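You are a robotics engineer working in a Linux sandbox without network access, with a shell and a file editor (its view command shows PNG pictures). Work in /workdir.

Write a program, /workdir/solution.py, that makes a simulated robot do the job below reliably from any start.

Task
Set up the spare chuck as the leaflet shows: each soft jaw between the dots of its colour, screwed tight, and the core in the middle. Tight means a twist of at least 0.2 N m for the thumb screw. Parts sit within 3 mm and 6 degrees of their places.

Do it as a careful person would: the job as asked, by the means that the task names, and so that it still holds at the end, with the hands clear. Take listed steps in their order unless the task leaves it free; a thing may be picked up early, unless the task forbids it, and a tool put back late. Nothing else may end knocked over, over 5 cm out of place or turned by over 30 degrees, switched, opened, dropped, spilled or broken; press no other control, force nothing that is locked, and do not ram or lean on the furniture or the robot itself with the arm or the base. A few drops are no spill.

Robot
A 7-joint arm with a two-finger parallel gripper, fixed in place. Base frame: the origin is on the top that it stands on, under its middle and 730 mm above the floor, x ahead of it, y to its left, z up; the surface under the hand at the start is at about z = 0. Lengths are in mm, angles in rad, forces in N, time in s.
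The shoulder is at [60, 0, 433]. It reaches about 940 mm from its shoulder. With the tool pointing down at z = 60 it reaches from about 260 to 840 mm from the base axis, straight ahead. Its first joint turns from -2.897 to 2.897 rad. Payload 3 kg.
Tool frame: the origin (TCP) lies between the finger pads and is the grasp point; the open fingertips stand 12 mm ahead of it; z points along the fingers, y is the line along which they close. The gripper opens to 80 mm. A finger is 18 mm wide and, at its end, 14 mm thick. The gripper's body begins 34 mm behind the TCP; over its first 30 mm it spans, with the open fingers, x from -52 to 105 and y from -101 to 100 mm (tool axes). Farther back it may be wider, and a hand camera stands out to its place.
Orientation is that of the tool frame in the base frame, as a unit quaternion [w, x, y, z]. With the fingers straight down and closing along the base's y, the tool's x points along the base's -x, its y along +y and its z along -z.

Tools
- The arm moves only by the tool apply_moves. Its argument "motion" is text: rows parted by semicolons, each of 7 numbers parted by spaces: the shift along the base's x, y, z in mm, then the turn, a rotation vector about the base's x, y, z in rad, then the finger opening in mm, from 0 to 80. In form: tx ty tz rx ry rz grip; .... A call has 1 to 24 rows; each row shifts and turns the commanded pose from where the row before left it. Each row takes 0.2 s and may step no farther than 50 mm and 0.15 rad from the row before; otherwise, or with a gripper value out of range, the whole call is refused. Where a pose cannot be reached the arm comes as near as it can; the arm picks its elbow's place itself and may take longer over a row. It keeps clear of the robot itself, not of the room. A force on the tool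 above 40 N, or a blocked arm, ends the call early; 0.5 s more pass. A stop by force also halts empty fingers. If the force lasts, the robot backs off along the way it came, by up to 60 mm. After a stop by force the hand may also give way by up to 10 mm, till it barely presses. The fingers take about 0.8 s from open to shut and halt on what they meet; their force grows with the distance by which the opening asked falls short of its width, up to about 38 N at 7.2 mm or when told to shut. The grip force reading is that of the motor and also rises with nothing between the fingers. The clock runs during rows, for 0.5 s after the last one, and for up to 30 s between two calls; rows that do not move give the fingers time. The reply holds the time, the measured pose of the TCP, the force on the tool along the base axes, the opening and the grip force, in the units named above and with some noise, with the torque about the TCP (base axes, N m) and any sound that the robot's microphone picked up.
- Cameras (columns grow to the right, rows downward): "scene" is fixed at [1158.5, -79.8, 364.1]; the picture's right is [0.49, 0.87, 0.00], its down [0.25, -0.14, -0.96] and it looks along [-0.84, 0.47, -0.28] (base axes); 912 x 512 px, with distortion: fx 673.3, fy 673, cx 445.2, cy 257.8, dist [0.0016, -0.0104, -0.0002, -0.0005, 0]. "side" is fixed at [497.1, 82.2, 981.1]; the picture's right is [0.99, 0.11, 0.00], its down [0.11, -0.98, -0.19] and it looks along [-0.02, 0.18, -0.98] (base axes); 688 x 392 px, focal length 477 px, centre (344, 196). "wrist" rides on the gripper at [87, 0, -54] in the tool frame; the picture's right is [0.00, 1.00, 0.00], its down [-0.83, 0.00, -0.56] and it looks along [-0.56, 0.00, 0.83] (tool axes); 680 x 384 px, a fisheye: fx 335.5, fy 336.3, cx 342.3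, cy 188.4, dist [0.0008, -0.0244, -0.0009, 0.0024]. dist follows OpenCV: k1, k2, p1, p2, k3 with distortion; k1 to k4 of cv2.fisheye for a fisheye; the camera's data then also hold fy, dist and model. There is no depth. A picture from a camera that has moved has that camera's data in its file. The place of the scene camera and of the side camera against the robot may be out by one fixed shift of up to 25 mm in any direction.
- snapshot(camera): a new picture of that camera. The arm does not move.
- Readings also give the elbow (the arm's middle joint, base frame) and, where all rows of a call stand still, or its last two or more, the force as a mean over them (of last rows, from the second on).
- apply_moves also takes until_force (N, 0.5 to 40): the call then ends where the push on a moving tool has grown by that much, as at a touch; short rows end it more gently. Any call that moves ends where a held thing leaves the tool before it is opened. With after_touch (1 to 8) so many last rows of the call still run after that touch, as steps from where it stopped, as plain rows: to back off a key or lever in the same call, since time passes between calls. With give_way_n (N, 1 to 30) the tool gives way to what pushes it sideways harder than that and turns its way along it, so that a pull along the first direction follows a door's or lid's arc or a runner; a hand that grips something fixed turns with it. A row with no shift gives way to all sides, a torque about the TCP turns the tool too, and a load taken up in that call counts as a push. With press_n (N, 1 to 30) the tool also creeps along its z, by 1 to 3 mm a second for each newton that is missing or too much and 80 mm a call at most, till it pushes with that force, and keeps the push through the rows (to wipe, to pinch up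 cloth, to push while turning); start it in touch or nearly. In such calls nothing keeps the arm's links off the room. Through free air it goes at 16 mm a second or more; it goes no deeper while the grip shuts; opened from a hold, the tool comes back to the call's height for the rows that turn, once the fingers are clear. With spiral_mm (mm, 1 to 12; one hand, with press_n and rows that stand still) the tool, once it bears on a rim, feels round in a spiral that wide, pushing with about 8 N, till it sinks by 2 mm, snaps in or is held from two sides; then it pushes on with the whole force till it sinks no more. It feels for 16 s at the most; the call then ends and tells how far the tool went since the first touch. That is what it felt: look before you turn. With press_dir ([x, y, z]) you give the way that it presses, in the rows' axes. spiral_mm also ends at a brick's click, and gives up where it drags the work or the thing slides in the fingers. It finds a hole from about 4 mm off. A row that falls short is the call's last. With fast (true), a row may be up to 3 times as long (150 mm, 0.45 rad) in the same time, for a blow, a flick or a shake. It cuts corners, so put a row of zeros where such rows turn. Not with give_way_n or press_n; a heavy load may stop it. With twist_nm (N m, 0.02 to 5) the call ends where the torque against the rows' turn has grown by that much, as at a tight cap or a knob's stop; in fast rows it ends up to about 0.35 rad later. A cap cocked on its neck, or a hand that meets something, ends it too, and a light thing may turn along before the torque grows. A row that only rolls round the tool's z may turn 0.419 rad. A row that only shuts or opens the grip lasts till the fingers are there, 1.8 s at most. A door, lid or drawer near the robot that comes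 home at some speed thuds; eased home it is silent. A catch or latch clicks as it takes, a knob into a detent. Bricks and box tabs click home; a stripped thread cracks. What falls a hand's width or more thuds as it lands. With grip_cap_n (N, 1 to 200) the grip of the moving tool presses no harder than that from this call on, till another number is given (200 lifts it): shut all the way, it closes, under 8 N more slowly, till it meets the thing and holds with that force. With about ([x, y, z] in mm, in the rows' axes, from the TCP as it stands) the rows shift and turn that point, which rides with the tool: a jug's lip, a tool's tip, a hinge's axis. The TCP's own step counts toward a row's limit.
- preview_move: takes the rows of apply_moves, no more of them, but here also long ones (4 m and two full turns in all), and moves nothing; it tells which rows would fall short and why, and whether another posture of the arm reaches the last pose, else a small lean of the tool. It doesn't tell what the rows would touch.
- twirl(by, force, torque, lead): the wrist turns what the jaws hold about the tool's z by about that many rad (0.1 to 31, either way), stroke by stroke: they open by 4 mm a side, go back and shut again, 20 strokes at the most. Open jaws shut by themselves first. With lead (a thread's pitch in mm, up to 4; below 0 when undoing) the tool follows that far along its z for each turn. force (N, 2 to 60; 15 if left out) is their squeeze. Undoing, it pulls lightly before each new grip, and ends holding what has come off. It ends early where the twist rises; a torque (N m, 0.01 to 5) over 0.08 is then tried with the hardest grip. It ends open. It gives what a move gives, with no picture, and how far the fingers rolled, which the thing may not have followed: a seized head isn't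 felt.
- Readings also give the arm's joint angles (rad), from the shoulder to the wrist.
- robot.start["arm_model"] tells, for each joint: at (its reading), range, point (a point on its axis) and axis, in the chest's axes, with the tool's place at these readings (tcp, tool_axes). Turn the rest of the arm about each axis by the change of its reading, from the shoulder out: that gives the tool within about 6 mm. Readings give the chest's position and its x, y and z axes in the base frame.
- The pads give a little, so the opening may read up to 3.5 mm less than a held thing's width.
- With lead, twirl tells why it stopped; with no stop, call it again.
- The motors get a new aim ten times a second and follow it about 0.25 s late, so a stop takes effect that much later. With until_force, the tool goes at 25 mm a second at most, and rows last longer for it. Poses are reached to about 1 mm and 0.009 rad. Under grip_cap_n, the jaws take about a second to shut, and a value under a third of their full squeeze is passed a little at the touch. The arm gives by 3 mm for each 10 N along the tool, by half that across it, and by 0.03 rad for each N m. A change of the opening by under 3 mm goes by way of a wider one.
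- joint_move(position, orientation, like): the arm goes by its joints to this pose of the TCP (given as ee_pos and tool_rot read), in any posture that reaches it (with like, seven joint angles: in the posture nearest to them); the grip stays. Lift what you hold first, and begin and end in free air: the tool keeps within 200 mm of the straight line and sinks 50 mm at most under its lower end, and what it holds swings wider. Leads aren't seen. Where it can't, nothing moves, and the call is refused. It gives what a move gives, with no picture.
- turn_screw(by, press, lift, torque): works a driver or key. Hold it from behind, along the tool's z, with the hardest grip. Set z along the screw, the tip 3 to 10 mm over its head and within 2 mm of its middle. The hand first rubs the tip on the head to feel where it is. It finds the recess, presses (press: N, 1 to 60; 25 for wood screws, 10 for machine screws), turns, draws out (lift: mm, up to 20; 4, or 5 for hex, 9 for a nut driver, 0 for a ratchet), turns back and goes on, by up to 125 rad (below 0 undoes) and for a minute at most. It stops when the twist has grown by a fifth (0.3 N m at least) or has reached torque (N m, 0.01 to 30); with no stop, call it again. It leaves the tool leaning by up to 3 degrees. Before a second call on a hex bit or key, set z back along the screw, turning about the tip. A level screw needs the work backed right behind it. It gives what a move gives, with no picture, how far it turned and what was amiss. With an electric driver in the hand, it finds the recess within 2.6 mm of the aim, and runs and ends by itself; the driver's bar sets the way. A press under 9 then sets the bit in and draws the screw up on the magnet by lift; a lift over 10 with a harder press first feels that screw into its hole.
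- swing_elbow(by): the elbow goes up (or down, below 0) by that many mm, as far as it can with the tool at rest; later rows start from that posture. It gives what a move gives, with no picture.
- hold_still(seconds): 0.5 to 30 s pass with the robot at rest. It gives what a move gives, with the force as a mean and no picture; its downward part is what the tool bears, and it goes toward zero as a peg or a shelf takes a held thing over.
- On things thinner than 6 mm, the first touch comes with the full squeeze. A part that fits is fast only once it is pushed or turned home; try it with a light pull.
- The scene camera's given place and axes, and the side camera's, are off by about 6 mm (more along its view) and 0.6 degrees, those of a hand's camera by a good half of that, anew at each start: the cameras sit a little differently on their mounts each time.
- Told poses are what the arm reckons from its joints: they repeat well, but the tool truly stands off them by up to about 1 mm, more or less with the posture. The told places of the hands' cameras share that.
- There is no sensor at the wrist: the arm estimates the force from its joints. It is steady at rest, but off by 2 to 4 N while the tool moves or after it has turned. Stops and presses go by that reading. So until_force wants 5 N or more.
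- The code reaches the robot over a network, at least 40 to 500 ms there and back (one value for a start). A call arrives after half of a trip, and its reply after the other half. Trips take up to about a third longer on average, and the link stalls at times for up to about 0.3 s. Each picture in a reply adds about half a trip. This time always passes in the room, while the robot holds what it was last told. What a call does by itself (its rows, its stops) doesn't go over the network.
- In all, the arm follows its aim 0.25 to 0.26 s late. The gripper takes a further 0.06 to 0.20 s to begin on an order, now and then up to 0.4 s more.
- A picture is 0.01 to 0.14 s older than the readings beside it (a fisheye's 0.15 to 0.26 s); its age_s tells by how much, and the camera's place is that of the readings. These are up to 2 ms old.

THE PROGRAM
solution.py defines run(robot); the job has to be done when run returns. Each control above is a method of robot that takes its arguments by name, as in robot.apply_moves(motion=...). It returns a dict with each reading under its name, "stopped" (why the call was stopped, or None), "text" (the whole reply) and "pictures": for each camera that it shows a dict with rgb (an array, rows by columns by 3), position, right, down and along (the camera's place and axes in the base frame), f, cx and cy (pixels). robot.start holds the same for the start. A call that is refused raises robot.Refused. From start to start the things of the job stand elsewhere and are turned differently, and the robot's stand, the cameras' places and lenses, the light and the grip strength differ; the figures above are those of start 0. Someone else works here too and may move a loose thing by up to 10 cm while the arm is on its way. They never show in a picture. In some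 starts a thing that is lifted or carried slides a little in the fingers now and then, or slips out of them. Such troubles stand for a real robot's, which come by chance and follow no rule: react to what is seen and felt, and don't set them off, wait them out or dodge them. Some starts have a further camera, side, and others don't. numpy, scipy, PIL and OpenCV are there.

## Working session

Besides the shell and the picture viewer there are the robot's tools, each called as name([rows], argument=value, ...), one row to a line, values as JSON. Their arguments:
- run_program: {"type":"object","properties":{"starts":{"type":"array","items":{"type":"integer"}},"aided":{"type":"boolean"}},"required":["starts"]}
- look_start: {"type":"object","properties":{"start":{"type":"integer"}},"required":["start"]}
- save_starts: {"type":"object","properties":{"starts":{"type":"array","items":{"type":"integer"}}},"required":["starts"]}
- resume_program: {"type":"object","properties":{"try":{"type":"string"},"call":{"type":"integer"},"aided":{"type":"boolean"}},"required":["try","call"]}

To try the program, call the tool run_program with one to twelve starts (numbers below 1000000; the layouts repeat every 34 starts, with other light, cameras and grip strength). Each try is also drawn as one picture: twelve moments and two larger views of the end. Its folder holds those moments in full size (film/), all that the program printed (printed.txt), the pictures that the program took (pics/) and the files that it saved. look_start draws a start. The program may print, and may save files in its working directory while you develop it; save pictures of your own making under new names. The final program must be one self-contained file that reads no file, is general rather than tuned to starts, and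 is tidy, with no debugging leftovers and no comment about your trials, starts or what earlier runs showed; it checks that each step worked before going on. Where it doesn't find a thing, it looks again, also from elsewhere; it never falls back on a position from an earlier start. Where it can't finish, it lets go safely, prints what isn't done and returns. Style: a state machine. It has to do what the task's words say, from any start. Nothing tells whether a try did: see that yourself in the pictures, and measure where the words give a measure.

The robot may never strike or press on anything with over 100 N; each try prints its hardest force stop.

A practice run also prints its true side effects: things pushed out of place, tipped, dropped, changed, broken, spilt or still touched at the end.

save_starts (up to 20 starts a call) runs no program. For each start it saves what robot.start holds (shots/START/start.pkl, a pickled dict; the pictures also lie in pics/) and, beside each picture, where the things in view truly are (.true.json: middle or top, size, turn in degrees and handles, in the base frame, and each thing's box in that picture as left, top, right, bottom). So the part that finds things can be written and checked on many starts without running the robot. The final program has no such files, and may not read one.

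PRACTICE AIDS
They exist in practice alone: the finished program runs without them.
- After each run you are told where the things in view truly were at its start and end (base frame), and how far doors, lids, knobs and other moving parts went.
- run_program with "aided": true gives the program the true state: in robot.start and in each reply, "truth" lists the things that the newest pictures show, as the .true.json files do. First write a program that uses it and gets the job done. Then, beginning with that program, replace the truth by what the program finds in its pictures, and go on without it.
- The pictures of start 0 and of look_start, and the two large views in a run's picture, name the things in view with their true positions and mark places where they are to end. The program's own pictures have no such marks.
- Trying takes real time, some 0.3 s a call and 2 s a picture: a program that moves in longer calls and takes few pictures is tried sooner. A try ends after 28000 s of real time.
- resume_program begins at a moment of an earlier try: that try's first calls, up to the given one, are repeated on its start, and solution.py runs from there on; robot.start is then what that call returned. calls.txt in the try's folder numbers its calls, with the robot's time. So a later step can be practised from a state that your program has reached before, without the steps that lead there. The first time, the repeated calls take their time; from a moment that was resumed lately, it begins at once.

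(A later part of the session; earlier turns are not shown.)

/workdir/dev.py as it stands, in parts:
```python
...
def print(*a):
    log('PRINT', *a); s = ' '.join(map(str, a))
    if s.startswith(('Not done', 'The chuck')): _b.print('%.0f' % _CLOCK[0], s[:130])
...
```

run_program(starts=[240,241,242,243,244,245,246,247,248,249,250,251], aided=false)

```text
start 240: the program ran to its end; ended at 1146 s after 453 calls; force stops 1, the hardest at 40 N; side effects: none; picture: runs/035_start240/film.png
truly, at the start (base frame, mm): depth stop middle [274.0, -458.0, 28.0], turned -27.0 degrees; tenon block middle [729.0, -373.0, 19.0], turned 179.0 degrees; red soft jaw middle [615.0, -348.0, 20.0], turned -90.0 degrees; tenon block middle [666.0, -296.0, 19.0], turned -49.0 degrees; yellow soft jaw middle [680.0, -348.0, 20.0], turned -90.0 degrees; tenon block middle [714.0, -340.0, 19.0], turned 162.0 degrees; blue soft jaw middle [536.0, -333.0, 20.0], turned -57.0 degrees; round mould core middle [110.0, -370.0, 35.0], turned 180.0 degrees; thumb screw middle [210.0, -250.0, 33.0], turned -180.0 degrees; thumb screw middle [159.0, -267.0, 33.0], turned 81.0 degrees; thumb screw middle [80.0, -250.0, 33.0], turned -180.0 degrees; spare chuck middle [380.0, -290.0, 35.0], turned 180.0 degrees; chuck kit board middle [380.0, -320.0, 21.0], turned 180.0 degrees
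truly, at the end (base frame, mm): depth stop middle [380.0, -290.0, 52.0], turned 63.0 degrees; tenon block middle [379.0, -327.0, 63.0], turned 90.0 degrees; red soft jaw middle [380.0, -339.0, 74.0], turned -90.0 degrees; tenon block middle [412.0, -272.0, 63.0], turned -150.0 degrees; yellow soft jaw middle [422.0, -265.0, 74.0], turned 29.0 degrees; tenon block middle [348.0, -271.0, 63.0], turned 60.0 degrees; blue soft jaw middle [338.0, -265.0, 74.0], turned 150.0 degrees; round mould core middle [380.0, -290.0, 98.0], turned -166.0 degrees; thumb screw middle [433.0, -260.0, 77.0], turned -159.0 degrees; thumb screw middle [327.0, -259.0, 77.0], turned 122.0 degrees; thumb screw middle [379.0, -351.0, 77.0], turned 38.0 degrees; spare chuck middle [380.0, -290.0, 35.0], turned 180.0 degrees; chuck kit board middle [380.0, -320.0, 21.0], turned 180.0 degrees; chuck leaflet middle [380.0, -593.0, 133.0], turned 180.0 degrees
depth stop: in place
pick: the fingers are 0 mm apart, not on the tenon block
tenon block at blue: in place
tenon block at yellow: in place
tenon block at red: in place
red soft jaw: in place
yellow soft jaw: in place
blue soft jaw: in place
thumb screw at blue: in place
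thumb screw at blue: tight
thumb screw at yellow: in place
thumb screw at yellow: tight
thumb screw at red: in place
thumb screw at red: tight
core: in place
The chuck is set up.

start 241: the program ran to its end; ended at 1139 s after 447 calls; force stops 0; side effects: none; picture: runs/035_start241/film.png
truly, at the start (base frame, mm): depth stop middle [602.0, 196.0, 28.0], turned -56.0 degrees; tenon block middle [198.0, 168.0, 19.0], turned -110.0 degrees; red soft jaw middle [235.0, 348.0, 20.0], turned 90.0 degrees; tenon block middle [241.0, 411.0, 19.0], turned 54.0 degrees; yellow soft jaw middle [125.0, 330.0, 20.0], turned -89.0 degrees; tenon block middle [345.0, 332.0, 19.0], turned 41.0 degrees; blue soft jaw middle [300.0, 348.0, 20.0], turned 90.0 degrees; round mould core middle [729.0, 359.0, 35.0], turned -125.0 degrees; thumb screw middle [640.0, 250.0, 33.0], turned 0.0 degrees; thumb screw middle [705.0, 250.0, 33.0], turned 0.0 degrees; thumb screw middle [770.0, 250.0, 33.0], turned 0.0 degrees; spare chuck middle [470.0, 290.0, 35.0], turned 0.0 degrees; chuck kit board middle [470.0, 320.0, 21.0], turned 0.0 degrees; chuck leaflet middle [470.0, 593.0, 133.0], turned 0.0 degrees
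truly, at the end (base frame, mm): depth stop middle [470.0, 290.0, 52.0], turned -28.0 degrees; tenon block middle [470.0, 326.0, 63.0], turned 0.0 degrees; red soft jaw middle [470.0, 339.0, 74.0], turned 90.0 degrees; tenon block middle [501.0, 271.0, 63.0], turned -30.0 degrees; yellow soft jaw middle [427.0, 264.0, 74.0], turned -150.0 degrees; tenon block middle [437.0, 271.0, 63.0], turned 120.0 degrees; blue soft jaw middle [512.0, 265.0, 74.0], turned -30.0 degrees; round mould core middle [471.0, 290.0, 98.0], turned -110.0 degrees; thumb screw middle [470.0, 350.0, 77.0], turned -51.0 degrees; thumb screw middle [522.0, 259.0, 77.0], turned -64.0 degrees; thumb screw middle [417.0, 259.0, 77.0], turned -17.0 degrees; spare chuck middle [470.0, 289.0, 35.0], turned 0.0 degrees; chuck kit board middle [470.0, 320.0, 21.0], turned 0.0 degrees; chuck leaflet middle [470.0, 593.0, 133.0], turned 0.0 degrees
depth stop: in place
pick: the fingers are 0 mm apart, not on the tenon block
tenon block at blue: in place
tenon block at red: in place
tenon block at yellow: in place
red soft jaw: in place
yellow soft jaw: in place
blue soft jaw: in place
thumb screw at blue: in place
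thumb screw at blue: tight
thumb screw at red: in place
thumb screw at red: tight
thumb screw at yellow: in place
thumb screw at yellow: tight
core: in place
The chuck is set up.

start 242: the program ran to its end; ended at 1226 s after 525 calls; force stops 0; side effects: none; picture: runs/035_start242/film.png
truly, at the start (base frame, mm): depth stop middle [798.0, 389.0, 28.0], turned 108.0 degrees; tenon block middle [373.0, 354.0, 19.0], turned -65.0 degrees; red soft jaw middle [235.0, 348.0, 20.0], turned 90.0 degrees; tenon block middle [489.0, 416.0, 19.0], turned 53.0 degrees; yellow soft jaw middle [99.0, 332.0, 20.0], turned 143.0 degrees; tenon block middle [73.0, 227.0, 19.0], turned -169.0 degrees; blue soft jaw middle [295.0, 335.0, 20.0], turned 31.0 degrees; round mould core middle [740.0, 370.0, 35.0], turned 0.0 degrees; thumb screw middle [640.0, 250.0, 33.0], turned 0.0 degrees; thumb screw middle [705.0, 250.0, 33.0], turned 0.0 degrees; thumb screw middle [770.0, 250.0, 33.0], turned 0.0 degrees; spare chuck middle [470.0, 290.0, 35.0], turned 0.0 degrees; chuck leaflet middle [470.0, 593.0, 133.0], turned 0.0 degrees; chuck kit board middle [470.0, 320.0, 21.0], turned 0.0 degrees
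truly, at the end (base frame, mm): depth stop middle [470.0, 290.0, 52.0], turned -133.0 degrees; tenon block middle [438.0, 271.0, 63.0], turned 30.0 degrees; red soft jaw middle [471.0, 338.0, 74.0], turned 91.0 degrees; tenon block middle [502.0, 271.0, 63.0], turned 150.0 degrees; yellow soft jaw middle [427.0, 265.0, 74.0], turned -150.0 degrees; blue soft jaw middle [513.0, 265.0, 74.0], turned -29.0 degrees; round mould core middle [470.0, 290.0, 98.0], turned -28.0 degrees; thumb screw middle [417.0, 259.0, 77.0], turned -40.0 degrees; thumb screw middle [470.0, 351.0, 77.0], turned -46.0 degrees; thumb screw middle [523.0, 259.0, 77.0], turned -3.0 degrees; spare chuck middle [470.0, 290.0, 35.0], turned 0.0 degrees; chuck kit board middle [470.0, 320.0, 21.0], turned 0.0 degrees; chuck leaflet middle [470.0, 593.0, 133.0], turned 0.0 degrees
depth stop: in place
tenon block at blue: in place
tenon block at yellow: in place
tenon block at red: in place
red soft jaw: in place
yellow soft jaw: in place
blue soft jaw: in place
thumb screw at red: in place
thumb screw at red: tight
thumb screw at blue: in place
thumb screw at blue: tight
thumb screw at yellow: in place
thumb screw at yellow: tight
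approach: the core is not seen where it was
insert: a move was stopped: the held thing left the tool; the commanded pose is now the measured one
core: in place
The chuck is set up.

start 243: the program ran to its end; ended at 1489 s after 502 calls; force stops 0; side effects: none; picture: runs/035_start243/film.png
truly, at the start (base frame, mm): depth stop middle [337.0, 234.0, 28.0], turned -145.0 degrees; tenon block middle [364.0, 187.0, 19.0], turned -18.0 degrees; red soft jaw middle [255.0, 367.0, 20.0], turned -87.0 degrees; tenon block middle [359.0, 344.0, 19.0], turned 52.0 degrees; yellow soft jaw middle [102.0, 358.0, 20.0], turned 38.0 degrees; tenon block middle [225.0, 192.0, 19.0], turned -130.0 degrees; blue soft jaw middle [300.0, 348.0, 20.0], turned 90.0 degrees; round mould core middle [740.0, 370.0, 35.0], turned 0.0 degrees; thumb screw middle [640.0, 250.0, 33.0], turned 0.0 degrees; thumb screw middle [705.0, 250.0, 33.0], turned 0.0 degrees; thumb screw middle [770.0, 250.0, 33.0], turned 0.0 degrees; spare chuck middle [470.0, 290.0, 35.0], turned 0.0 degrees
truly, at the end (base frame, mm): depth stop middle [470.0, 289.0, 52.0], turned -161.0 degrees; tenon block middle [502.0, 270.0, 63.0], turned -121.0 degrees; red soft jaw middle [470.0, 338.0, 74.0], turned 89.0 degrees; tenon block middle [470.0, 326.0, 63.0], turned 180.0 degrees; yellow soft jaw middle [427.0, 265.0, 74.0], turned -151.0 degrees; tenon block middle [437.0, 271.0, 63.0], turned -150.0 degrees; blue soft jaw middle [512.0, 264.0, 74.0], turned -29.0 degrees; round mould core middle [470.0, 289.0, 98.0], turned -102.0 degrees; thumb screw middle [470.0, 350.0, 77.0], turned -45.0 degrees; thumb screw middle [522.0, 258.0, 77.0], turned -65.0 degrees; thumb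 screw middle [417.0, 259.0, 77.0], turned 0.0 degrees; spare chuck middle [470.0, 289.0, 35.0], turned 0.0 degrees; chuck kit board middle [470.0, 320.0, 21.0], turned 0.0 degrees; chuck leaflet middle [470.0, 601.0, 133.0], turned 0.0 degrees
depth stop: in place
tenon block at yellow: in place
tenon block at red: in place
pick: the fingers are 0 mm apart, not on the tenon block
tenon block at blue: in place
red soft jaw: in place
yellow soft jaw: in place
blue soft jaw: in place
thumb screw at blue: in place
thumb screw at blue: tight
thumb screw at red: in place
thumb screw at red: tight
thumb screw at yellow: in place
thumb screw at yellow: tight
core: in place
The chuck is set up.

start 244: the program ran to its end; ended at 1128 s after 428 calls; force stops 0; side effects: none; picture: runs/035_start244/film.png
truly, at the start (base frame, mm): depth stop middle [593.0, 415.0, 28.0], turned -89.0 degrees; tenon block middle [218.0, 269.0, 19.0], turned 117.0 degrees; red soft jaw middle [215.0, 359.0, 20.0], turned 96.0 degrees; tenon block middle [263.0, 369.0, 19.0], turned -41.0 degrees; yellow soft jaw middle [89.0, 363.0, 20.0], turned -89.0 degrees; tenon block middle [435.0, 396.0, 19.0], turned -1.0 degrees; blue soft jaw middle [300.0, 348.0, 20.0], turned 90.0 degrees; round mould core middle [740.0, 370.0, 35.0], turned 0.0 degrees; thumb screw middle [640.0, 250.0, 33.0], turned 0.0 degrees; thumb screw middle [705.0, 250.0, 33.0], turned 0.0 degrees; thumb screw middle [770.0, 250.0, 33.0], turned 0.0 degrees; chuck leaflet middle [470.0, 593.0, 133.0], turned 0.0 degrees; spare chuck middle [470.0, 290.0, 35.0], turned 0.0 degrees; chuck kit board middle [470.0, 320.0, 21.0], turned 0.0 degrees
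truly, at the end (base frame, mm): depth stop middle [470.0, 289.0, 52.0], turned -83.0 degrees; tenon block middle [437.0, 271.0, 63.0], turned 120.0 degrees; red soft jaw middle [469.0, 338.0, 74.0], turned 90.0 degrees; tenon block middle [501.0, 271.0, 63.0], turned 150.0 degrees; yellow soft jaw middle [426.0, 264.0, 74.0], turned -150.0 degrees; tenon block middle [470.0, 326.0, 63.0], turned 0.0 degrees; blue soft jaw middle [512.0, 265.0, 74.0], turned -30.0 degrees; round mould core middle [469.0, 290.0, 98.0], turned -103.0 degrees; thumb screw middle [470.0, 350.0, 77.0], turned -64.0 degrees; thumb screw middle [522.0, 259.0, 77.0], turned -62.0 degrees; thumb screw middle [417.0, 259.0, 77.0], turned -8.0 degrees; spare chuck middle [470.0, 289.0, 35.0], turned 0.0 degrees; chuck kit board middle [470.0, 320.0, 21.0], turned 0.0 degrees; chuck leaflet middle [470.0, 593.0, 133.0], turned 0.0 degrees
depth stop: in place
tenon block at yellow: in place
tenon block at red: in place
tenon block at blue: in place
red soft jaw: in place
yellow soft jaw: in place
blue soft jaw: in place
thumb screw at blue: in place
thumb screw at blue: tight
thumb screw at red: in place
thumb screw at red: tight
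thumb screw at yellow: in place
thumb screw at yellow: tight
core: in place
The chuck is set up.

start 245: the program ran to its end; ended at 1087 s after 465 calls; force stops 0; side effects: none; picture: runs/035_start245/film.png
truly, at the start (base frame, mm): depth stop middle [599.0, 367.0, 28.0], turned 121.0 degrees; tenon block middle [365.0, 226.0, 19.0], turned 175.0 degrees; red soft jaw middle [234.0, 363.0, 20.0], turned 139.0 degrees; tenon block middle [405.0, 426.0, 19.0], turned 44.0 degrees; yellow soft jaw middle [102.0, 355.0, 20.0], turned -170.0 degrees; tenon block middle [89.0, 247.0, 19.0], turned 40.0 degrees; blue soft jaw middle [320.0, 355.0, 20.0], turned -29.0 degrees; round mould core middle [754.0, 383.0, 35.0], turned -23.0 degrees; thumb screw middle [640.0, 250.0, 33.0], turned 0.0 degrees; thumb screw middle [705.0, 250.0, 33.0], turned 0.0 degrees; thumb screw middle [770.0, 250.0, 33.0], turned 0.0 degrees; chuck leaflet middle [474.0, 595.0, 133.0], turned -1.0 degrees; spare chuck middle [470.0, 290.0, 35.0], turned 0.0 degrees; chuck kit board middle [470.0, 320.0, 21.0], turned 0.0 degrees
truly, at the end (base frame, mm): depth stop middle [470.0, 289.0, 52.0], turned 106.0 degrees; tenon block middle [438.0, 271.0, 63.0], turned -151.0 degrees; red soft jaw middle [470.0, 338.0, 74.0], turned 90.0 degrees; tenon block middle [501.0, 270.0, 63.0], turned 59.0 degrees; yellow soft jaw middle [428.0, 265.0, 74.0], turned -151.0 degrees; tenon block middle [470.0, 326.0, 63.0], turned -91.0 degrees; blue soft jaw middle [512.0, 263.0, 74.0], turned -30.0 degrees; round mould core middle [471.0, 289.0, 98.0], turned -128.0 degrees; thumb screw middle [471.0, 350.0, 77.0], turned -67.0 degrees; thumb screw middle [523.0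, 258.0, 77.0], turned -70.0 degrees; thumb screw middle [417.0, 259.0, 77.0], turned -1.0 degrees; spare chuck middle [470.0, 289.0, 35.0], turned 0.0 degrees; chuck kit board middle [470.0, 320.0, 21.0], turned 0.0 degrees; chuck leaflet middle [474.0, 595.0, 133.0], turned -1.0 degrees
depth stop: in place
tenon block at blue: in place
tenon block at yellow: in place
tenon block at red: in place
red soft jaw: in place
yellow soft jaw: in place
blue soft jaw: in place
thumb screw at blue: in place
thumb screw at blue: tight
thumb screw at red: in place
thumb screw at red: tight
thumb screw at yellow: in place
thumb screw at yellow: tight
core: in place
The chuck is set up.

start 246: the program ran to its end; ended at 1137 s after 443 calls; force stops 0; side effects: none; picture: runs/035_start246/film.png
truly, at the start (base frame, mm): depth stop middle [405.0, 170.0, 28.0], turned 43.0 degrees; tenon block middle [350.0, 455.0, 19.0], turned -174.0 degrees; red soft jaw middle [227.0, 329.0, 20.0], turned 113.0 degrees; tenon block middle [445.0, 389.0, 19.0], turned -116.0 degrees; yellow soft jaw middle [170.0, 348.0, 20.0], turned 90.0 degrees; tenon block middle [101.0, 280.0, 19.0], turned -36.0 degrees; blue soft jaw middle [316.0, 333.0, 20.0], turned -95.0 degrees; round mould core middle [740.0, 370.0, 35.0], turned 0.0 degrees; thumb screw middle [640.0, 250.0, 33.0], turned 0.0 degrees; thumb screw middle [705.0, 250.0, 33.0], turned 0.0 degrees; thumb screw middle [770.0, 250.0, 33.0], turned 0.0 degrees; spare chuck middle [470.0, 290.0, 35.0], turned 0.0 degrees; chuck kit board middle [470.0, 320.0, 21.0], turned 0.0 degrees; chuck leaflet middle [482.0, 597.0, 133.0], turned -1.0 degrees
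truly, at the end (base frame, mm): depth stop middle [470.0, 290.0, 52.0], turned 37.0 degrees; tenon block middle [502.0, 270.0, 63.0], turned -120.0 degrees; red soft jaw middle [470.0, 339.0, 74.0], turned 90.0 degrees; tenon block middle [470.0, 326.0, 63.0], turned -90.0 degrees; yellow soft jaw middle [427.0, 265.0, 74.0], turned -150.0 degrees; tenon block middle [438.0, 271.0, 63.0], turned -60.0 degrees; blue soft jaw middle [513.0, 265.0, 74.0], turned -30.0 degrees; round mould core middle [470.0, 290.0, 98.0], turned -104.0 degrees; thumb screw middle [417.0, 259.0, 77.0], turned 7.0 degrees; thumb screw middle [523.0, 259.0, 77.0], turned -45.0 degrees; thumb screw middle [470.0, 350.0, 77.0], turned -30.0 degrees; spare chuck middle [470.0, 289.0, 35.0], turned 0.0 degrees; chuck kit board middle [470.0, 320.0, 21.0], turned 0.0 degrees; chuck leaflet middle [482.0, 597.0, 133.0], turned -1.0 degrees
depth stop: in place
pick: the fingers are 0 mm apart, not on the tenon block
tenon block at red: in place
tenon block at yellow: in place
tenon block at blue: in place
red soft jaw: in place
yellow soft jaw: in place
blue soft jaw: in place
thumb screw at blue: in place
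thumb screw at blue: tight
thumb screw at red: in place
thumb screw at red: tight
thumb screw at yellow: in place
thumb screw at yellow: tight
core: in place
The chuck is set up.

start 247: the program ran to its end; ended at 1177 s after 455 calls; force stops 0; side effects: none; picture: runs/035_start247/film.png
truly, at the start (base frame, mm): depth stop middle [560.0, 446.0, 28.0], turned -178.0 degrees; tenon block middle [229.0, 139.0, 6.0], turned 139.0 degrees; red soft jaw middle [235.0, 348.0, 20.0], turned 90.0 degrees; tenon block middle [303.0, 444.0, 19.0], turned -64.0 degrees; yellow soft jaw middle [76.0, 360.0, 20.0], turned -91.0 degrees; tenon block middle [273.0, 263.0, 19.0], turned 115.0 degrees; blue soft jaw middle [318.0, 336.0, 20.0], turned -39.0 degrees; round mould core middle [740.0, 370.0, 35.0], turned 0.0 degrees; thumb screw middle [640.0, 250.0, 33.0], turned 0.0 degrees; thumb screw middle [705.0, 250.0, 33.0], turned 0.0 degrees; thumb screw middle [770.0, 250.0, 33.0], turned 0.0 degrees; spare chuck middle [470.0, 290.0, 35.0], turned 0.0 degrees; chuck leaflet middle [470.0, 593.0, 133.0], turned 0.0 degrees; chuck kit board middle [470.0, 320.0, 21.0], turned 0.0 degrees
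truly, at the end (base frame, mm): depth stop middle [470.0, 290.0, 52.0], turned 179.0 degrees; tenon block middle [470.0, 327.0, 63.0], turned 90.0 degrees; red soft jaw middle [470.0, 339.0, 74.0], turned 90.0 degrees; tenon block middle [438.0, 272.0, 63.0], turned 30.0 degrees; yellow soft jaw middle [427.0, 266.0, 74.0], turned -150.0 degrees; tenon block middle [502.0, 271.0, 63.0], turned 60.0 degrees; blue soft jaw middle [512.0, 265.0, 74.0], turned -31.0 degrees; round mould core middle [470.0, 290.0, 98.0], turned -90.0 degrees; thumb screw middle [417.0, 259.0, 77.0], turned -13.0 degrees; thumb screw middle [523.0, 259.0, 77.0], turned -68.0 degrees; thumb screw middle [470.0, 351.0, 77.0], turned -43.0 degrees; spare chuck middle [470.0, 290.0, 35.0], turned 0.0 degrees; chuck kit board middle [470.0, 320.0, 21.0], turned 0.0 degrees; chuck leaflet middle [470.0, 593.0, 133.0], turned 0.0 degrees
depth stop: in place
tenon block at blue: in place
tenon block at yellow: in place
tenon block at red: in place
red soft jaw: in place
yellow soft jaw: in place
blue soft jaw: in place
thumb screw at blue: in place
thumb screw at blue: tight
thumb screw at red: in place
thumb screw at red: tight
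thumb screw at yellow: in place
thumb screw at yellow: tight
core: in place
The chuck is set up.

start 248: the program ran to its end; ended at 1064 s after 427 calls; force stops 0; side effects: none; picture: runs/035_start248/film.png
truly, at the start (base frame, mm): depth stop middle [608.0, 186.0, 28.0], turned -113.0 degrees; tenon block middle [603.0, 324.0, 19.0], turned 125.0 degrees; red soft jaw middle [251.0, 343.0, 20.0], turned 93.0 degrees; tenon block middle [401.0, 444.0, 19.0], turned -17.0 degrees; yellow soft jaw middle [135.0, 357.0, 20.0], turned 168.0 degrees; tenon block middle [140.0, 434.0, 19.0], turned -21.0 degrees; blue soft jaw middle [307.0, 362.0, 20.0], turned 106.0 degrees; round mould core middle [740.0, 370.0, 35.0], turned 0.0 degrees; thumb screw middle [638.0, 266.0, 33.0], turned 118.0 degrees; thumb screw middle [705.0, 250.0, 33.0], turned 0.0 degrees; thumb screw middle [770.0, 250.0, 33.0], turned 0.0 degrees; spare chuck middle [470.0, 290.0, 35.0], turned 0.0 degrees
truly, at the end (base frame, mm): depth stop middle [470.0, 290.0, 52.0], turned -174.0 degrees; tenon block middle [438.0, 271.0, 63.0], turned 120.0 degrees; red soft jaw middle [470.0, 339.0, 74.0], turned 90.0 degrees; tenon block middle [502.0, 272.0, 63.0], turned 59.0 degrees; yellow soft jaw middle [427.0, 265.0, 74.0], turned -150.0 degrees; tenon block middle [470.0, 326.0, 63.0], turned -90.0 degrees; blue soft jaw middle [513.0, 265.0, 74.0], turned -32.0 degrees; round mould core middle [470.0, 291.0, 98.0], turned -101.0 degrees; thumb screw middle [523.0, 259.0, 77.0], turned 118.0 degrees; thumb screw middle [470.0, 351.0, 77.0], turned -47.0 degrees; thumb screw middle [417.0, 259.0, 77.0], turned -6.0 degrees; spare chuck middle [470.0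, 290.0, 35.0], turned 0.0 degrees; chuck kit board middle [470.0, 320.0, 21.0], turned 0.0 degrees; chuck leaflet middle [470.0, 593.0, 133.0], turned 0.0 degrees
depth stop: in place
tenon block at blue: in place
tenon block at yellow: in place
tenon block at red: in place
red soft jaw: in place
yellow soft jaw: in place
blue soft jaw: in place
thumb screw at blue: in place
thumb screw at blue: tight
thumb screw at red: in place
thumb screw at red: tight
thumb screw at yellow: in place
thumb screw at yellow: tight
core: in place
The chuck is set up.

start 249: the program ran to its end; ended at 1062 s after 436 calls; force stops 0; side effects: none; picture: runs/035_start249/film.png
truly, at the start (base frame, mm): depth stop middle [602.0, 192.0, 28.0], turned 114.0 degrees; tenon block middle [113.0, 289.0, 19.0], turned 156.0 degrees; red soft jaw middle [235.0, 348.0, 20.0], turned 90.0 degrees; tenon block middle [413.0, 185.0, 19.0], turned -82.0 degrees; yellow soft jaw middle [79.0, 350.0, 20.0], turned 30.0 degrees; tenon block middle [323.0, 272.0, 19.0], turned 26.0 degrees; blue soft jaw middle [293.0, 339.0, 20.0], turned -8.0 degrees; round mould core middle [746.0, 357.0, 35.0], turned -55.0 degrees; thumb screw middle [640.0, 250.0, 33.0], turned 0.0 degrees; thumb screw middle [705.0, 250.0, 33.0], turned 0.0 degrees; thumb screw middle [765.0, 231.0, 33.0], turned -101.0 degrees; chuck leaflet middle [470.0, 593.0, 133.0], turned 0.0 degrees; spare chuck middle [470.0, 290.0, 35.0], turned 0.0 degrees
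truly, at the end (base frame, mm): depth stop middle [470.0, 289.0, 52.0], turned -155.0 degrees; tenon block middle [438.0, 272.0, 63.0], turned 120.0 degrees; red soft jaw middle [470.0, 338.0, 74.0], turned 90.0 degrees; tenon block middle [502.0, 271.0, 63.0], turned 150.0 degrees; yellow soft jaw middle [428.0, 266.0, 74.0], turned -150.0 degrees; tenon block middle [470.0, 326.0, 63.0], turned 90.0 degrees; blue soft jaw middle [513.0, 265.0, 74.0], turned -31.0 degrees; round mould core middle [470.0, 290.0, 98.0], turned -146.0 degrees; thumb screw middle [417.0, 259.0, 77.0], turned -49.0 degrees; thumb screw middle [523.0, 259.0, 77.0], turned -66.0 degrees; thumb screw middle [470.0, 350.0, 77.0], turned -142.0 degrees; spare chuck middle [470.0, 289.0, 35.0], turned 0.0 degrees; chuck kit board middle [470.0, 320.0, 21.0], turned 0.0 degrees; chuck leaflet middle [470.0, 593.0, 133.0], turned 0.0 degrees
depth stop: in place
tenon block at yellow: in place
tenon block at red: in place
tenon block at blue: in place
red soft jaw: in place
yellow soft jaw: in place
blue soft jaw: in place
approach: the thumb screw is not seen where it was
thumb screw at red: in place
thumb screw at red: tight
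thumb screw at blue: in place
thumb screw at blue: tight
thumb screw at yellow: in place
thumb screw at yellow: tight
core: in place
The chuck is set up.

start 250: the program ran to its end; ended at 1132 s after 423 calls; force stops 0; side effects: none; picture: runs/035_start250/film.png
truly, at the start (base frame, mm): depth stop middle [628.0, 375.0, 28.0], turned 145.0 degrees; tenon block middle [237.0, 198.0, 19.0], turned 7.0 degrees; red soft jaw middle [285.0, 298.0, 20.0], turned 90.0 degrees; tenon block middle [283.0, 413.0, 19.0], turned -83.0 degrees; yellow soft jaw middle [159.0, 303.0, 20.0], turned 7.0 degrees; tenon block middle [276.0, 92.0, 11.0], turned -103.0 degrees; blue soft jaw middle [363.0, 297.0, 20.0], turned -156.0 degrees; round mould core middle [805.0, 314.0, 35.0], turned -70.0 degrees; thumb screw middle [690.0, 200.0, 33.0], turned 0.0 degrees; thumb screw middle [755.0, 200.0, 33.0], turned 0.0 degrees; thumb screw middle [820.0, 200.0, 33.0], turned 0.0 degrees; chuck leaflet middle [520.0, 542.0, 133.0], turned 0.0 degrees
truly, at the end (base frame, mm): depth stop middle [519.0, 239.0, 52.0], turned 143.0 degrees; tenon block middle [551.0, 221.0, 63.0], turned -30.0 degrees; red soft jaw middle [520.0, 288.0, 74.0], turned 89.0 degrees; tenon block middle [487.0, 221.0, 63.0], turned 29.0 degrees; yellow soft jaw middle [476.0, 215.0, 74.0], turned -151.0 degrees; tenon block middle [519.0, 276.0, 63.0], turned -90.0 degrees; blue soft jaw middle [561.0, 215.0, 74.0], turned -31.0 degrees; round mould core middle [519.0, 240.0, 98.0], turned -174.0 degrees; thumb screw middle [520.0, 300.0, 77.0], turned -52.0 degrees; thumb screw middle [572.0, 208.0, 77.0], turned -69.0 degrees; thumb screw middle [466.0, 209.0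, 77.0], turned -37.0 degrees; spare chuck middle [519.0, 239.0, 35.0], turned 0.0 degrees; chuck kit board middle [520.0, 270.0, 21.0], turned 0.0 degrees; chuck leaflet middle [520.0, 542.0, 133.0], turned 0.0 degrees
depth stop: in place
tenon block at blue: in place
tenon block at yellow: in place
tenon block at red: in place
red soft jaw: in place
yellow soft jaw: in place
blue soft jaw: in place
thumb screw at blue: in place
thumb screw at blue: tight
thumb screw at red: in place
thumb screw at red: tight
thumb screw at yellow: in place
thumb screw at yellow: tight
core: in place
The chuck is set up.

start 251: the program ran to its end; ended at 1172 s after 507 calls; force stops 0; side effects: none; picture: runs/035_start251/film.png
truly, at the start (base frame, mm): depth stop middle [687.0, 464.0, 28.0], turned -121.0 degrees; tenon block middle [311.0, 141.0, 11.0], turned 92.0 degrees; red soft jaw middle [235.0, 348.0, 20.0], turned 90.0 degrees; tenon block middle [90.0, 256.0, 19.0], turned 69.0 degrees; yellow soft jaw middle [133.0, 330.0, 20.0], turned 58.0 degrees; tenon block middle [199.0, 216.0, 19.0], turned -152.0 degrees; blue soft jaw middle [300.0, 348.0, 20.0], turned 90.0 degrees; round mould core middle [740.0, 370.0, 35.0], turned 0.0 degrees; thumb screw middle [640.0, 250.0, 33.0], turned 0.0 degrees; thumb screw middle [705.0, 250.0, 33.0], turned 0.0 degrees; thumb screw middle [850.0, 226.0, 32.0], turned 89.0 degrees; spare chuck middle [470.0, 290.0, 35.0], turned 0.0 degrees; chuck leaflet middle [401.0, 594.0, 133.0], turned 0.0 degrees; chuck kit board middle [470.0, 320.0, 21.0], turned 0.0 degrees
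truly, at the end (base frame, mm): depth stop middle [470.0, 289.0, 52.0], turned -46.0 degrees; tenon block middle [437.0, 271.0, 63.0], turned -151.0 degrees; red soft jaw middle [469.0, 339.0, 74.0], turned 91.0 degrees; tenon block middle [470.0, 326.0, 63.0], turned 90.0 degrees; yellow soft jaw middle [427.0, 265.0, 74.0], turned -150.0 degrees; tenon block middle [502.0, 271.0, 63.0], turned 150.0 degrees; blue soft jaw middle [513.0, 265.0, 74.0], turned -30.0 degrees; round mould core middle [470.0, 290.0, 98.0], turned 150.0 degrees; thumb screw middle [470.0, 350.0, 77.0], turned -47.0 degrees; thumb screw middle [523.0, 259.0, 77.0], turned -77.0 degrees; thumb screw middle [417.0, 259.0, 77.0], turned -152.0 degrees; spare chuck middle [470.0, 289.0, 35.0], turned 0.0 degrees; chuck kit board middle [470.0, 320.0, 21.0], turned 0.0 degrees; chuck leaflet middle [401.0, 594.0, 133.0], turned 0.0 degrees
depth stop: in place
tenon block at blue: in place
tenon block at yellow: in place
tenon block at red: in place
red soft jaw: in place
insert: a move was stopped: the held thing left the tool; the commanded pose is now the measured one
yellow soft jaw: in place
blue soft jaw: in place
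thumb screw at blue: in place
thumb screw at blue: tight
thumb screw at red: in place
thumb screw at red: tight
thumb screw at yellow: in place
thumb screw at yellow: tight
core: in place
The chuck is set up.
```

```bash
cd /workdir; cat > tw5.py <<'EOF'
import sys,glob
for d in sorted(glob.glob(f'runs/{sys.argv[1]}_*')):
    L=[l.split() for l in open(d+'/calls.txt') if l[:1].isdigit()]
    T=[(int(l[0]),float(l[1])-float(p[1])) for p,l in zip(L,L[1:]) if l[-1]=='twirl']; g=[[T[0]]]
    for a,b in zip(T,T[1:]):
        (g[-1].append(b) if b[0]-a[0]<20 else g.append([b]))
    print(d,[[round(t) for _,t in x] for x in g])
EOF
python3 tw5.py 035; head -5 runs/035_start240/calls.txt; sed -n 50,125p runs/035_start240/calls.txt | tr '\n' ';'; ls runs/035_start240/pics | tr '\n' ' ' | cut -c1-900; cat viz.py | head -40; cat mont.py
```

```text
runs/035_start240 [[67, 66, 29], [65, 64, 39], [67, 67, 19]]
runs/035_start241 [[64, 64, 18], [64, 64, 17], [63, 63, 50]]
runs/035_start242 [[64, 64, 20], [63, 63, 19], [65, 63, 30]]
runs/035_start243 [[64, 64, 29], [65, 64, 20], [63, 64, 67, 60]]
runs/035_start244 [[64, 64, 18], [65, 64, 16], [64, 63, 29]]
runs/035_start245 [[64, 64, 53], [63, 64, 17], [64, 63, 16]]
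runs/035_start246 [[63, 64, 18], [63, 64, 18], [63, 64, 31]]
runs/035_start247 [[65, 65, 30], [65, 66, 19], [65, 65, 66]]
runs/035_start248 [[63, 63, 17], [64, 64, 26], [65, 65, 29]]
runs/035_start249 [[62, 62, 39], [64, 64, 31], [64, 62, 26]]
runs/035_start250 [[64, 63, 65], [63, 63, 52], [64, 63, 42]]
runs/035_start251 [[66, 66, 31], [65, 66, 18], [66, 65, 27]]
1 1.9 s joint_move
2 3.2 s hold_still
3 3.4 s snapshot
4 6.4 s joint_move
5 7.7 s hold_still
50 72.6 s apply_moves;51 74.0 s apply_moves;52 74.9 s apply_moves;53 77.6 s apply_moves;54 78.7 s joint_move;55 81.2 s joint_move;56 82.4 s hold_still;57 82.6 s snapshot;58 85.2 s apply_moves;59 86.1 s apply_moves;60 87.0 s apply_moves;61 87.9 s apply_moves;62 90.0 s apply_moves;63 91.2 s apply_moves;64 92.5 s apply_moves;65 93.6 s apply_moves;66 94.7 s joint_move;67 95.9 s hold_still;68 96.1 s snapshot;69 97.6 s apply_moves;70 100.7 s joint_move;71 101.9 s hold_still;72 102.2 s snapshot;73 103.7 s apply_moves;74 104.6 s apply_moves;75 106.7 s apply_moves;76 108.1 s apply_moves;77 109.4 s apply_moves;78 112.5 s apply_moves;79 114.0 s apply_moves;80 116.1 s joint_move;81 117.4 s hold_still;82 117.6 s snapshot;83 119.8 s joint_move;84 121.0 s hold_still;85 121.2 s snapshot;86 124.7 s joint_move;87 126.0 s hold_still;88 126.2 s snapshot;89 128.8 s joint_move;90 130.0 s hold_still;91 130.2 s snapshot;92 132.9 s joint_move;93 134.1 s hold_still;94 134.3 s snapshot;95 138.6 s joint_move;96 139.8 s hold_still;97 140.0 s snapshot;98 141.9 s apply_moves;99 144.0 s joint_move;100 145.3 s hold_still;101 145.5 s snapshot;102 147.1 s apply_moves;103 149.2 s apply_moves;104 150.3 s apply_moves;105 151.2 s apply_moves;106 153.9 s apply_moves;107 155.0 s joint_move;108 158.4 s joint_move;109 159.3 s joint_move;110 160.6 s hold_still;111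 160.8 s snapshot;112 163.3 s apply_moves;113 164.3 s apply_moves;114 165.7 s apply_moves;115 170.6 s apply_moves;116 171.7 s apply_moves;117 173.0 s apply_moves;118 174.1 s apply_moves;119 175.2 s joint_move;120 176.4 s hold_still;121 176.7 s snapshot;122 179.6 s joint_move;123 180.8 s hold_still;124 181.0 s snapshot;125 182.9 s apply_moves;000_scene.json 000_scene.png 000_side.json 000_side.png 000_wrist.json 000_wrist.png 003_wrist.json 003_wrist.png 007_wrist.json 007_wrist.png 011_wrist.json 011_wrist.png 014_wrist.json 014_wrist.png 018_wrist.json 018_wrist.png 022_wrist.json 022_wrist.png 025_wrist.json 025_wrist.png 029_wrist.json 029_wrist.png 032_wrist.json 032_wrist.png 036_wrist.json 036_wrist.png 039_wrist.json 039_wrist.png 043_wrist.json 043_wrist.png 047_wrist.json 047_wrist.png 050_wrist.json 050_wrist.png 055_wrist.json 055_wrist.png 069_wrist.json 069_wrist.png 082_wrist.json 082_wrist.png 087_wrist.json 087_wrist.png 100_wrist.json 100_wrist.png 103_wrist.json 103_wrist.png 107_wrist.json 107_wrist.png 110_wrist.json 110_wrist.png 114_wrist.json 114_wrist.png 117_wrist.json 117_wrist.png 122_wrist.json 122_wrist.png 134_wrist.json 134_wrist.png 145_wrist.json 145_wrist.png 149_wrist.json 149_wrist.png 153
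from lib import *
import pickle
np.set_printoptions(precision=2,suppress=True,linewidth=200)
def draw(pic,bodies,obst=[],scale=2,crop=None,gamma=.7):
    im=(255*np.clip(pic.rgb/max(np.percentile(pic.rgb,99),60),0,1)**gamma).astype(np.uint8)
    im=cv2.resize(im,None,fx=scale,fy=scale,interpolation=cv2.INTER_CUBIC)
    for b in bodies:
        px=View(pic,[o for o in obst if o is not b]).outline(b).pixels
        for p in px: cv2.circle(im,tuple(int(v) for v in np.round(((p+.5)*scale-.5)*8)),8,(0,255,0),-1,cv2.LINE_AA,3)
    if crop is not None:
        c,h=crop; c=np.round((c+.5)*scale).astype(int); h=int(h*scale)
        im=cv2.copyMakeBorder(im,h,h,h,h,cv2.BORDER_CONSTANT); c=np.clip(c,0,[im.shape[1]-2*h,im.shape[0]-2*h]); im=im[c[1]:c[1]+2*h,c[0]:c[0]+2*h]
    return np.ascontiguousarray(im)
def save(ims,cols=2,name='pics/m.png',labels=None):
    ims=[i.copy() for i in ims]
    for i,l in zip(ims,labels or []): cv2.putText(i,str(l),(2,12),0,.42,(255,255,0),1,cv2.LINE_AA)
    while len(ims)%cols: ims.append(np.zeros_like(ims[0]))
    cv2.imwrite(name,np.vstack([np.hstack(ims[i:i+cols]) for i in range(0,len(ims),cols)])[...,::-1])
import glob
from PIL import Image
def dataset(run,mount):
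    meta=pickle.load(open(f'{run}/meta.pkl','rb')); files=[f for f in sorted(glob.glob(f'{run}/pics/*_wrist.png'),key=lambda f:int(f.split('/')[-1].split('_')[0]))][1:]
    assert len(files)==len(meta),(len(files),len(meta))
    class L:
        def __len__(s): return len(meta)
        def __getitem__(s,i):
            m=meta[i]; p=Picture(dict(m['cam'],rgb=np.array(Image.open(files[i]).convert('RGB'))),mount,hand_in_view(m['tool'],m['width'])); p.meta=m; return p
    return meta,L()
def yaw(f): return np.degrees(np.arctan2(f[1,0],f[0,0]))
import sys
from PIL import Image,ImageDraw
def mont(files,out,cols=2,scale=1.5,crop=None):
    ims=[Image.open(f).convert('RGB') for f in files]
    if crop: ims=[i.crop(crop) for i in ims]
    w,h=[int(v*scale) for v in ims[0].size]
    W=Image.new('RGB',(w*cols,h*((len(ims)+cols-1)//cols)))
    for i,(im,f) in enumerate(zip(ims,files)):
        im=im.resize((w,h),Image.BICUBIC); ImageDraw.Draw(im).text((3,3),f.split('/')[-1],fill=(255,255,0))
        W.paste(im,((i%cols)*w,(i//cols)*h))
    W.save(out)
if __name__=='__main__':
    mont(sys.argv[4:],sys.argv[1],int(sys.argv[2]),float(sys.argv[3]))
```

View /workdir/runs/035_start240/film.png

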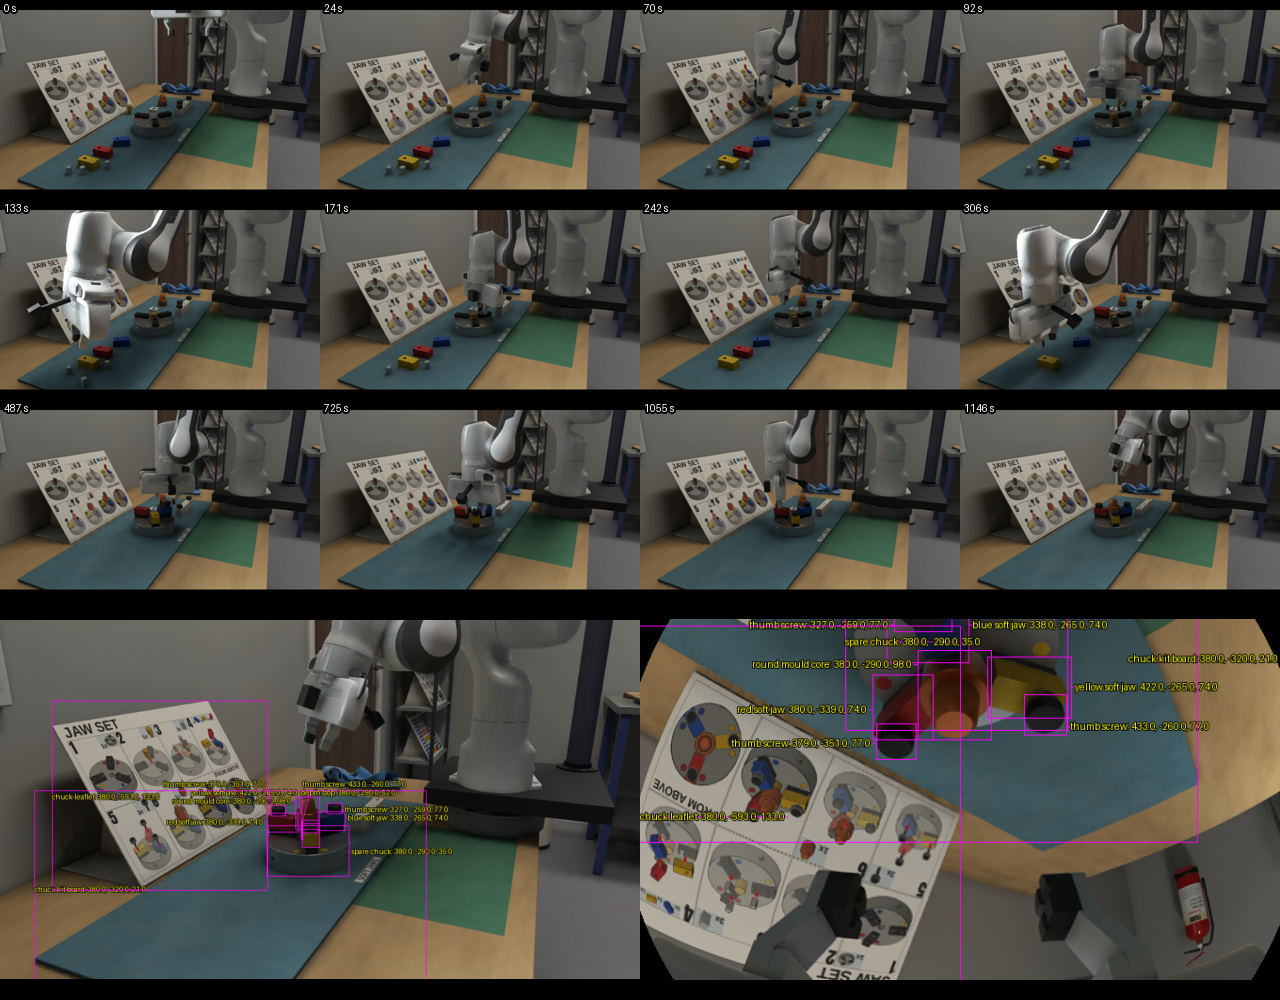

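```bash
cd /workdir; cat > eg.py <<'EOF'
import glob,os,sys,json
from mont import mont
files=[]
for run in sys.argv[1:]:
    d=f'runs/{run}'
    L=[l.split() for l in open(d+'/calls.txt') if l[:1].isdigit()]
    snaps=[i for i,l in enumerate(L) if l[-1]=='snapshot']
    pics=sorted(glob.glob(d+'/pics/*_wrist.png'),key=lambda f:int(os.path.basename(f).split('_')[0]))[1:]
    assert len(pics)==len(snaps)
    s=''.join(l[-1][0] if l[-1]!='snapshot' else 'S' for l in L)
    print(run,' '.join(f'{os.path.basename(pics[k])[:3]}:{s[i+1:snaps[k+1]-1]}' for k,i in enumerate(snaps[13:45],13)))
EOF
python3 eg.py 035_start240 035_start241 035_start243 035_start246
```

```text
035_start240 050:aj 055:aaaaaaajj 069:aaaaaaaaj 082:aj 087:aaaaaaaj 100:j 103:j 107:j 110:j 114:j 117:aj 122:aaaaajjj 134:aaaaaaaj 145:j 149:aj 153:aaaaaj 162:aaaaaaaj 174:j 177:aj 182:aaaaaajjj 194:aaaaaaj 204:j 207:aj 211:aaaaaaaj 222:aaaaaaaj 233:aj 238:aaaaaj 246:aaaaaaaaj 258:aj 263:aaaaaajj 274:aaaaaaaaj 286:aj
035_start241 051:aj 056:aaaaajj 067:aaaaaaaj 079:aj 084:aaaaaaaj 097:j 100:j 104:j 107:j 111:jjj 117:ajj 123:aaaaaaj 133:aaaaaaaaj 146:j 150:ajj 156:aaaaajjj 167:aaaaaaaaj 179:j 183:aj 187:aaaaaj 196:aaaaaaaaj 208:j 211:aj 216:aaaaaaaj 227:aaaaaaj 237:aj 241:aaaaajj 251:aaaaaaj 260:aj 265:aaaaaaajj 277:aaaaaaj 286:aj
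035_start243 053:aj 058:aaaaajj 070:aaaaaaj 081:aj 086:aaaaajjj 098:aaaaaaaaj 112:j 115:aj 120:aaaaaj 130:aaaaaaaaj 143:j 146:aj 151:aaaaaaj 161:j 164:j 168:j 171:j 174:j 178:aj 182:aaaaajjjaaaaaj 200:j 204:j 207:j 210:j 214:aj 218:aaaaaaajjj 231:aaaaaaj 241:j 244:aj 249:aaaaaj 257:aaaaaaj 267:aj
035_start246 051:aj 056:aaaaaajj 069:aaaaaaj 080:aj 086:aaaaaaj 097:j 100:j 104:j 107:j 111:j 114:aj 119:aaaaaaaj 131:aaaaaaaj 142:j 146:ajj 152:aaaaajjj 163:aaaaaaj 173:j 176:aj 181:aaaaajjj 192:aaaaaaaaj 204:j 207:aj 212:aaaaajj 222:aaaaaaj 232:aj 236:aaaaaj 245:aaaaaaaj 256:aj 260:aaaaaajj 271:aaaaaaaj 281:aj
```

```bash
cd /workdir; python3 mont.py pics/eg.png 3 0.75 runs/035_start240/pics/{087,110,114}_wrist.png runs/035_start241/pics/{084,107,111}_wrist.png runs/035_start243/pics/{151,171,174}_wrist.png runs/035_start246/pics/{086,107,111}_wrist.png
```

```text
(no output)
```

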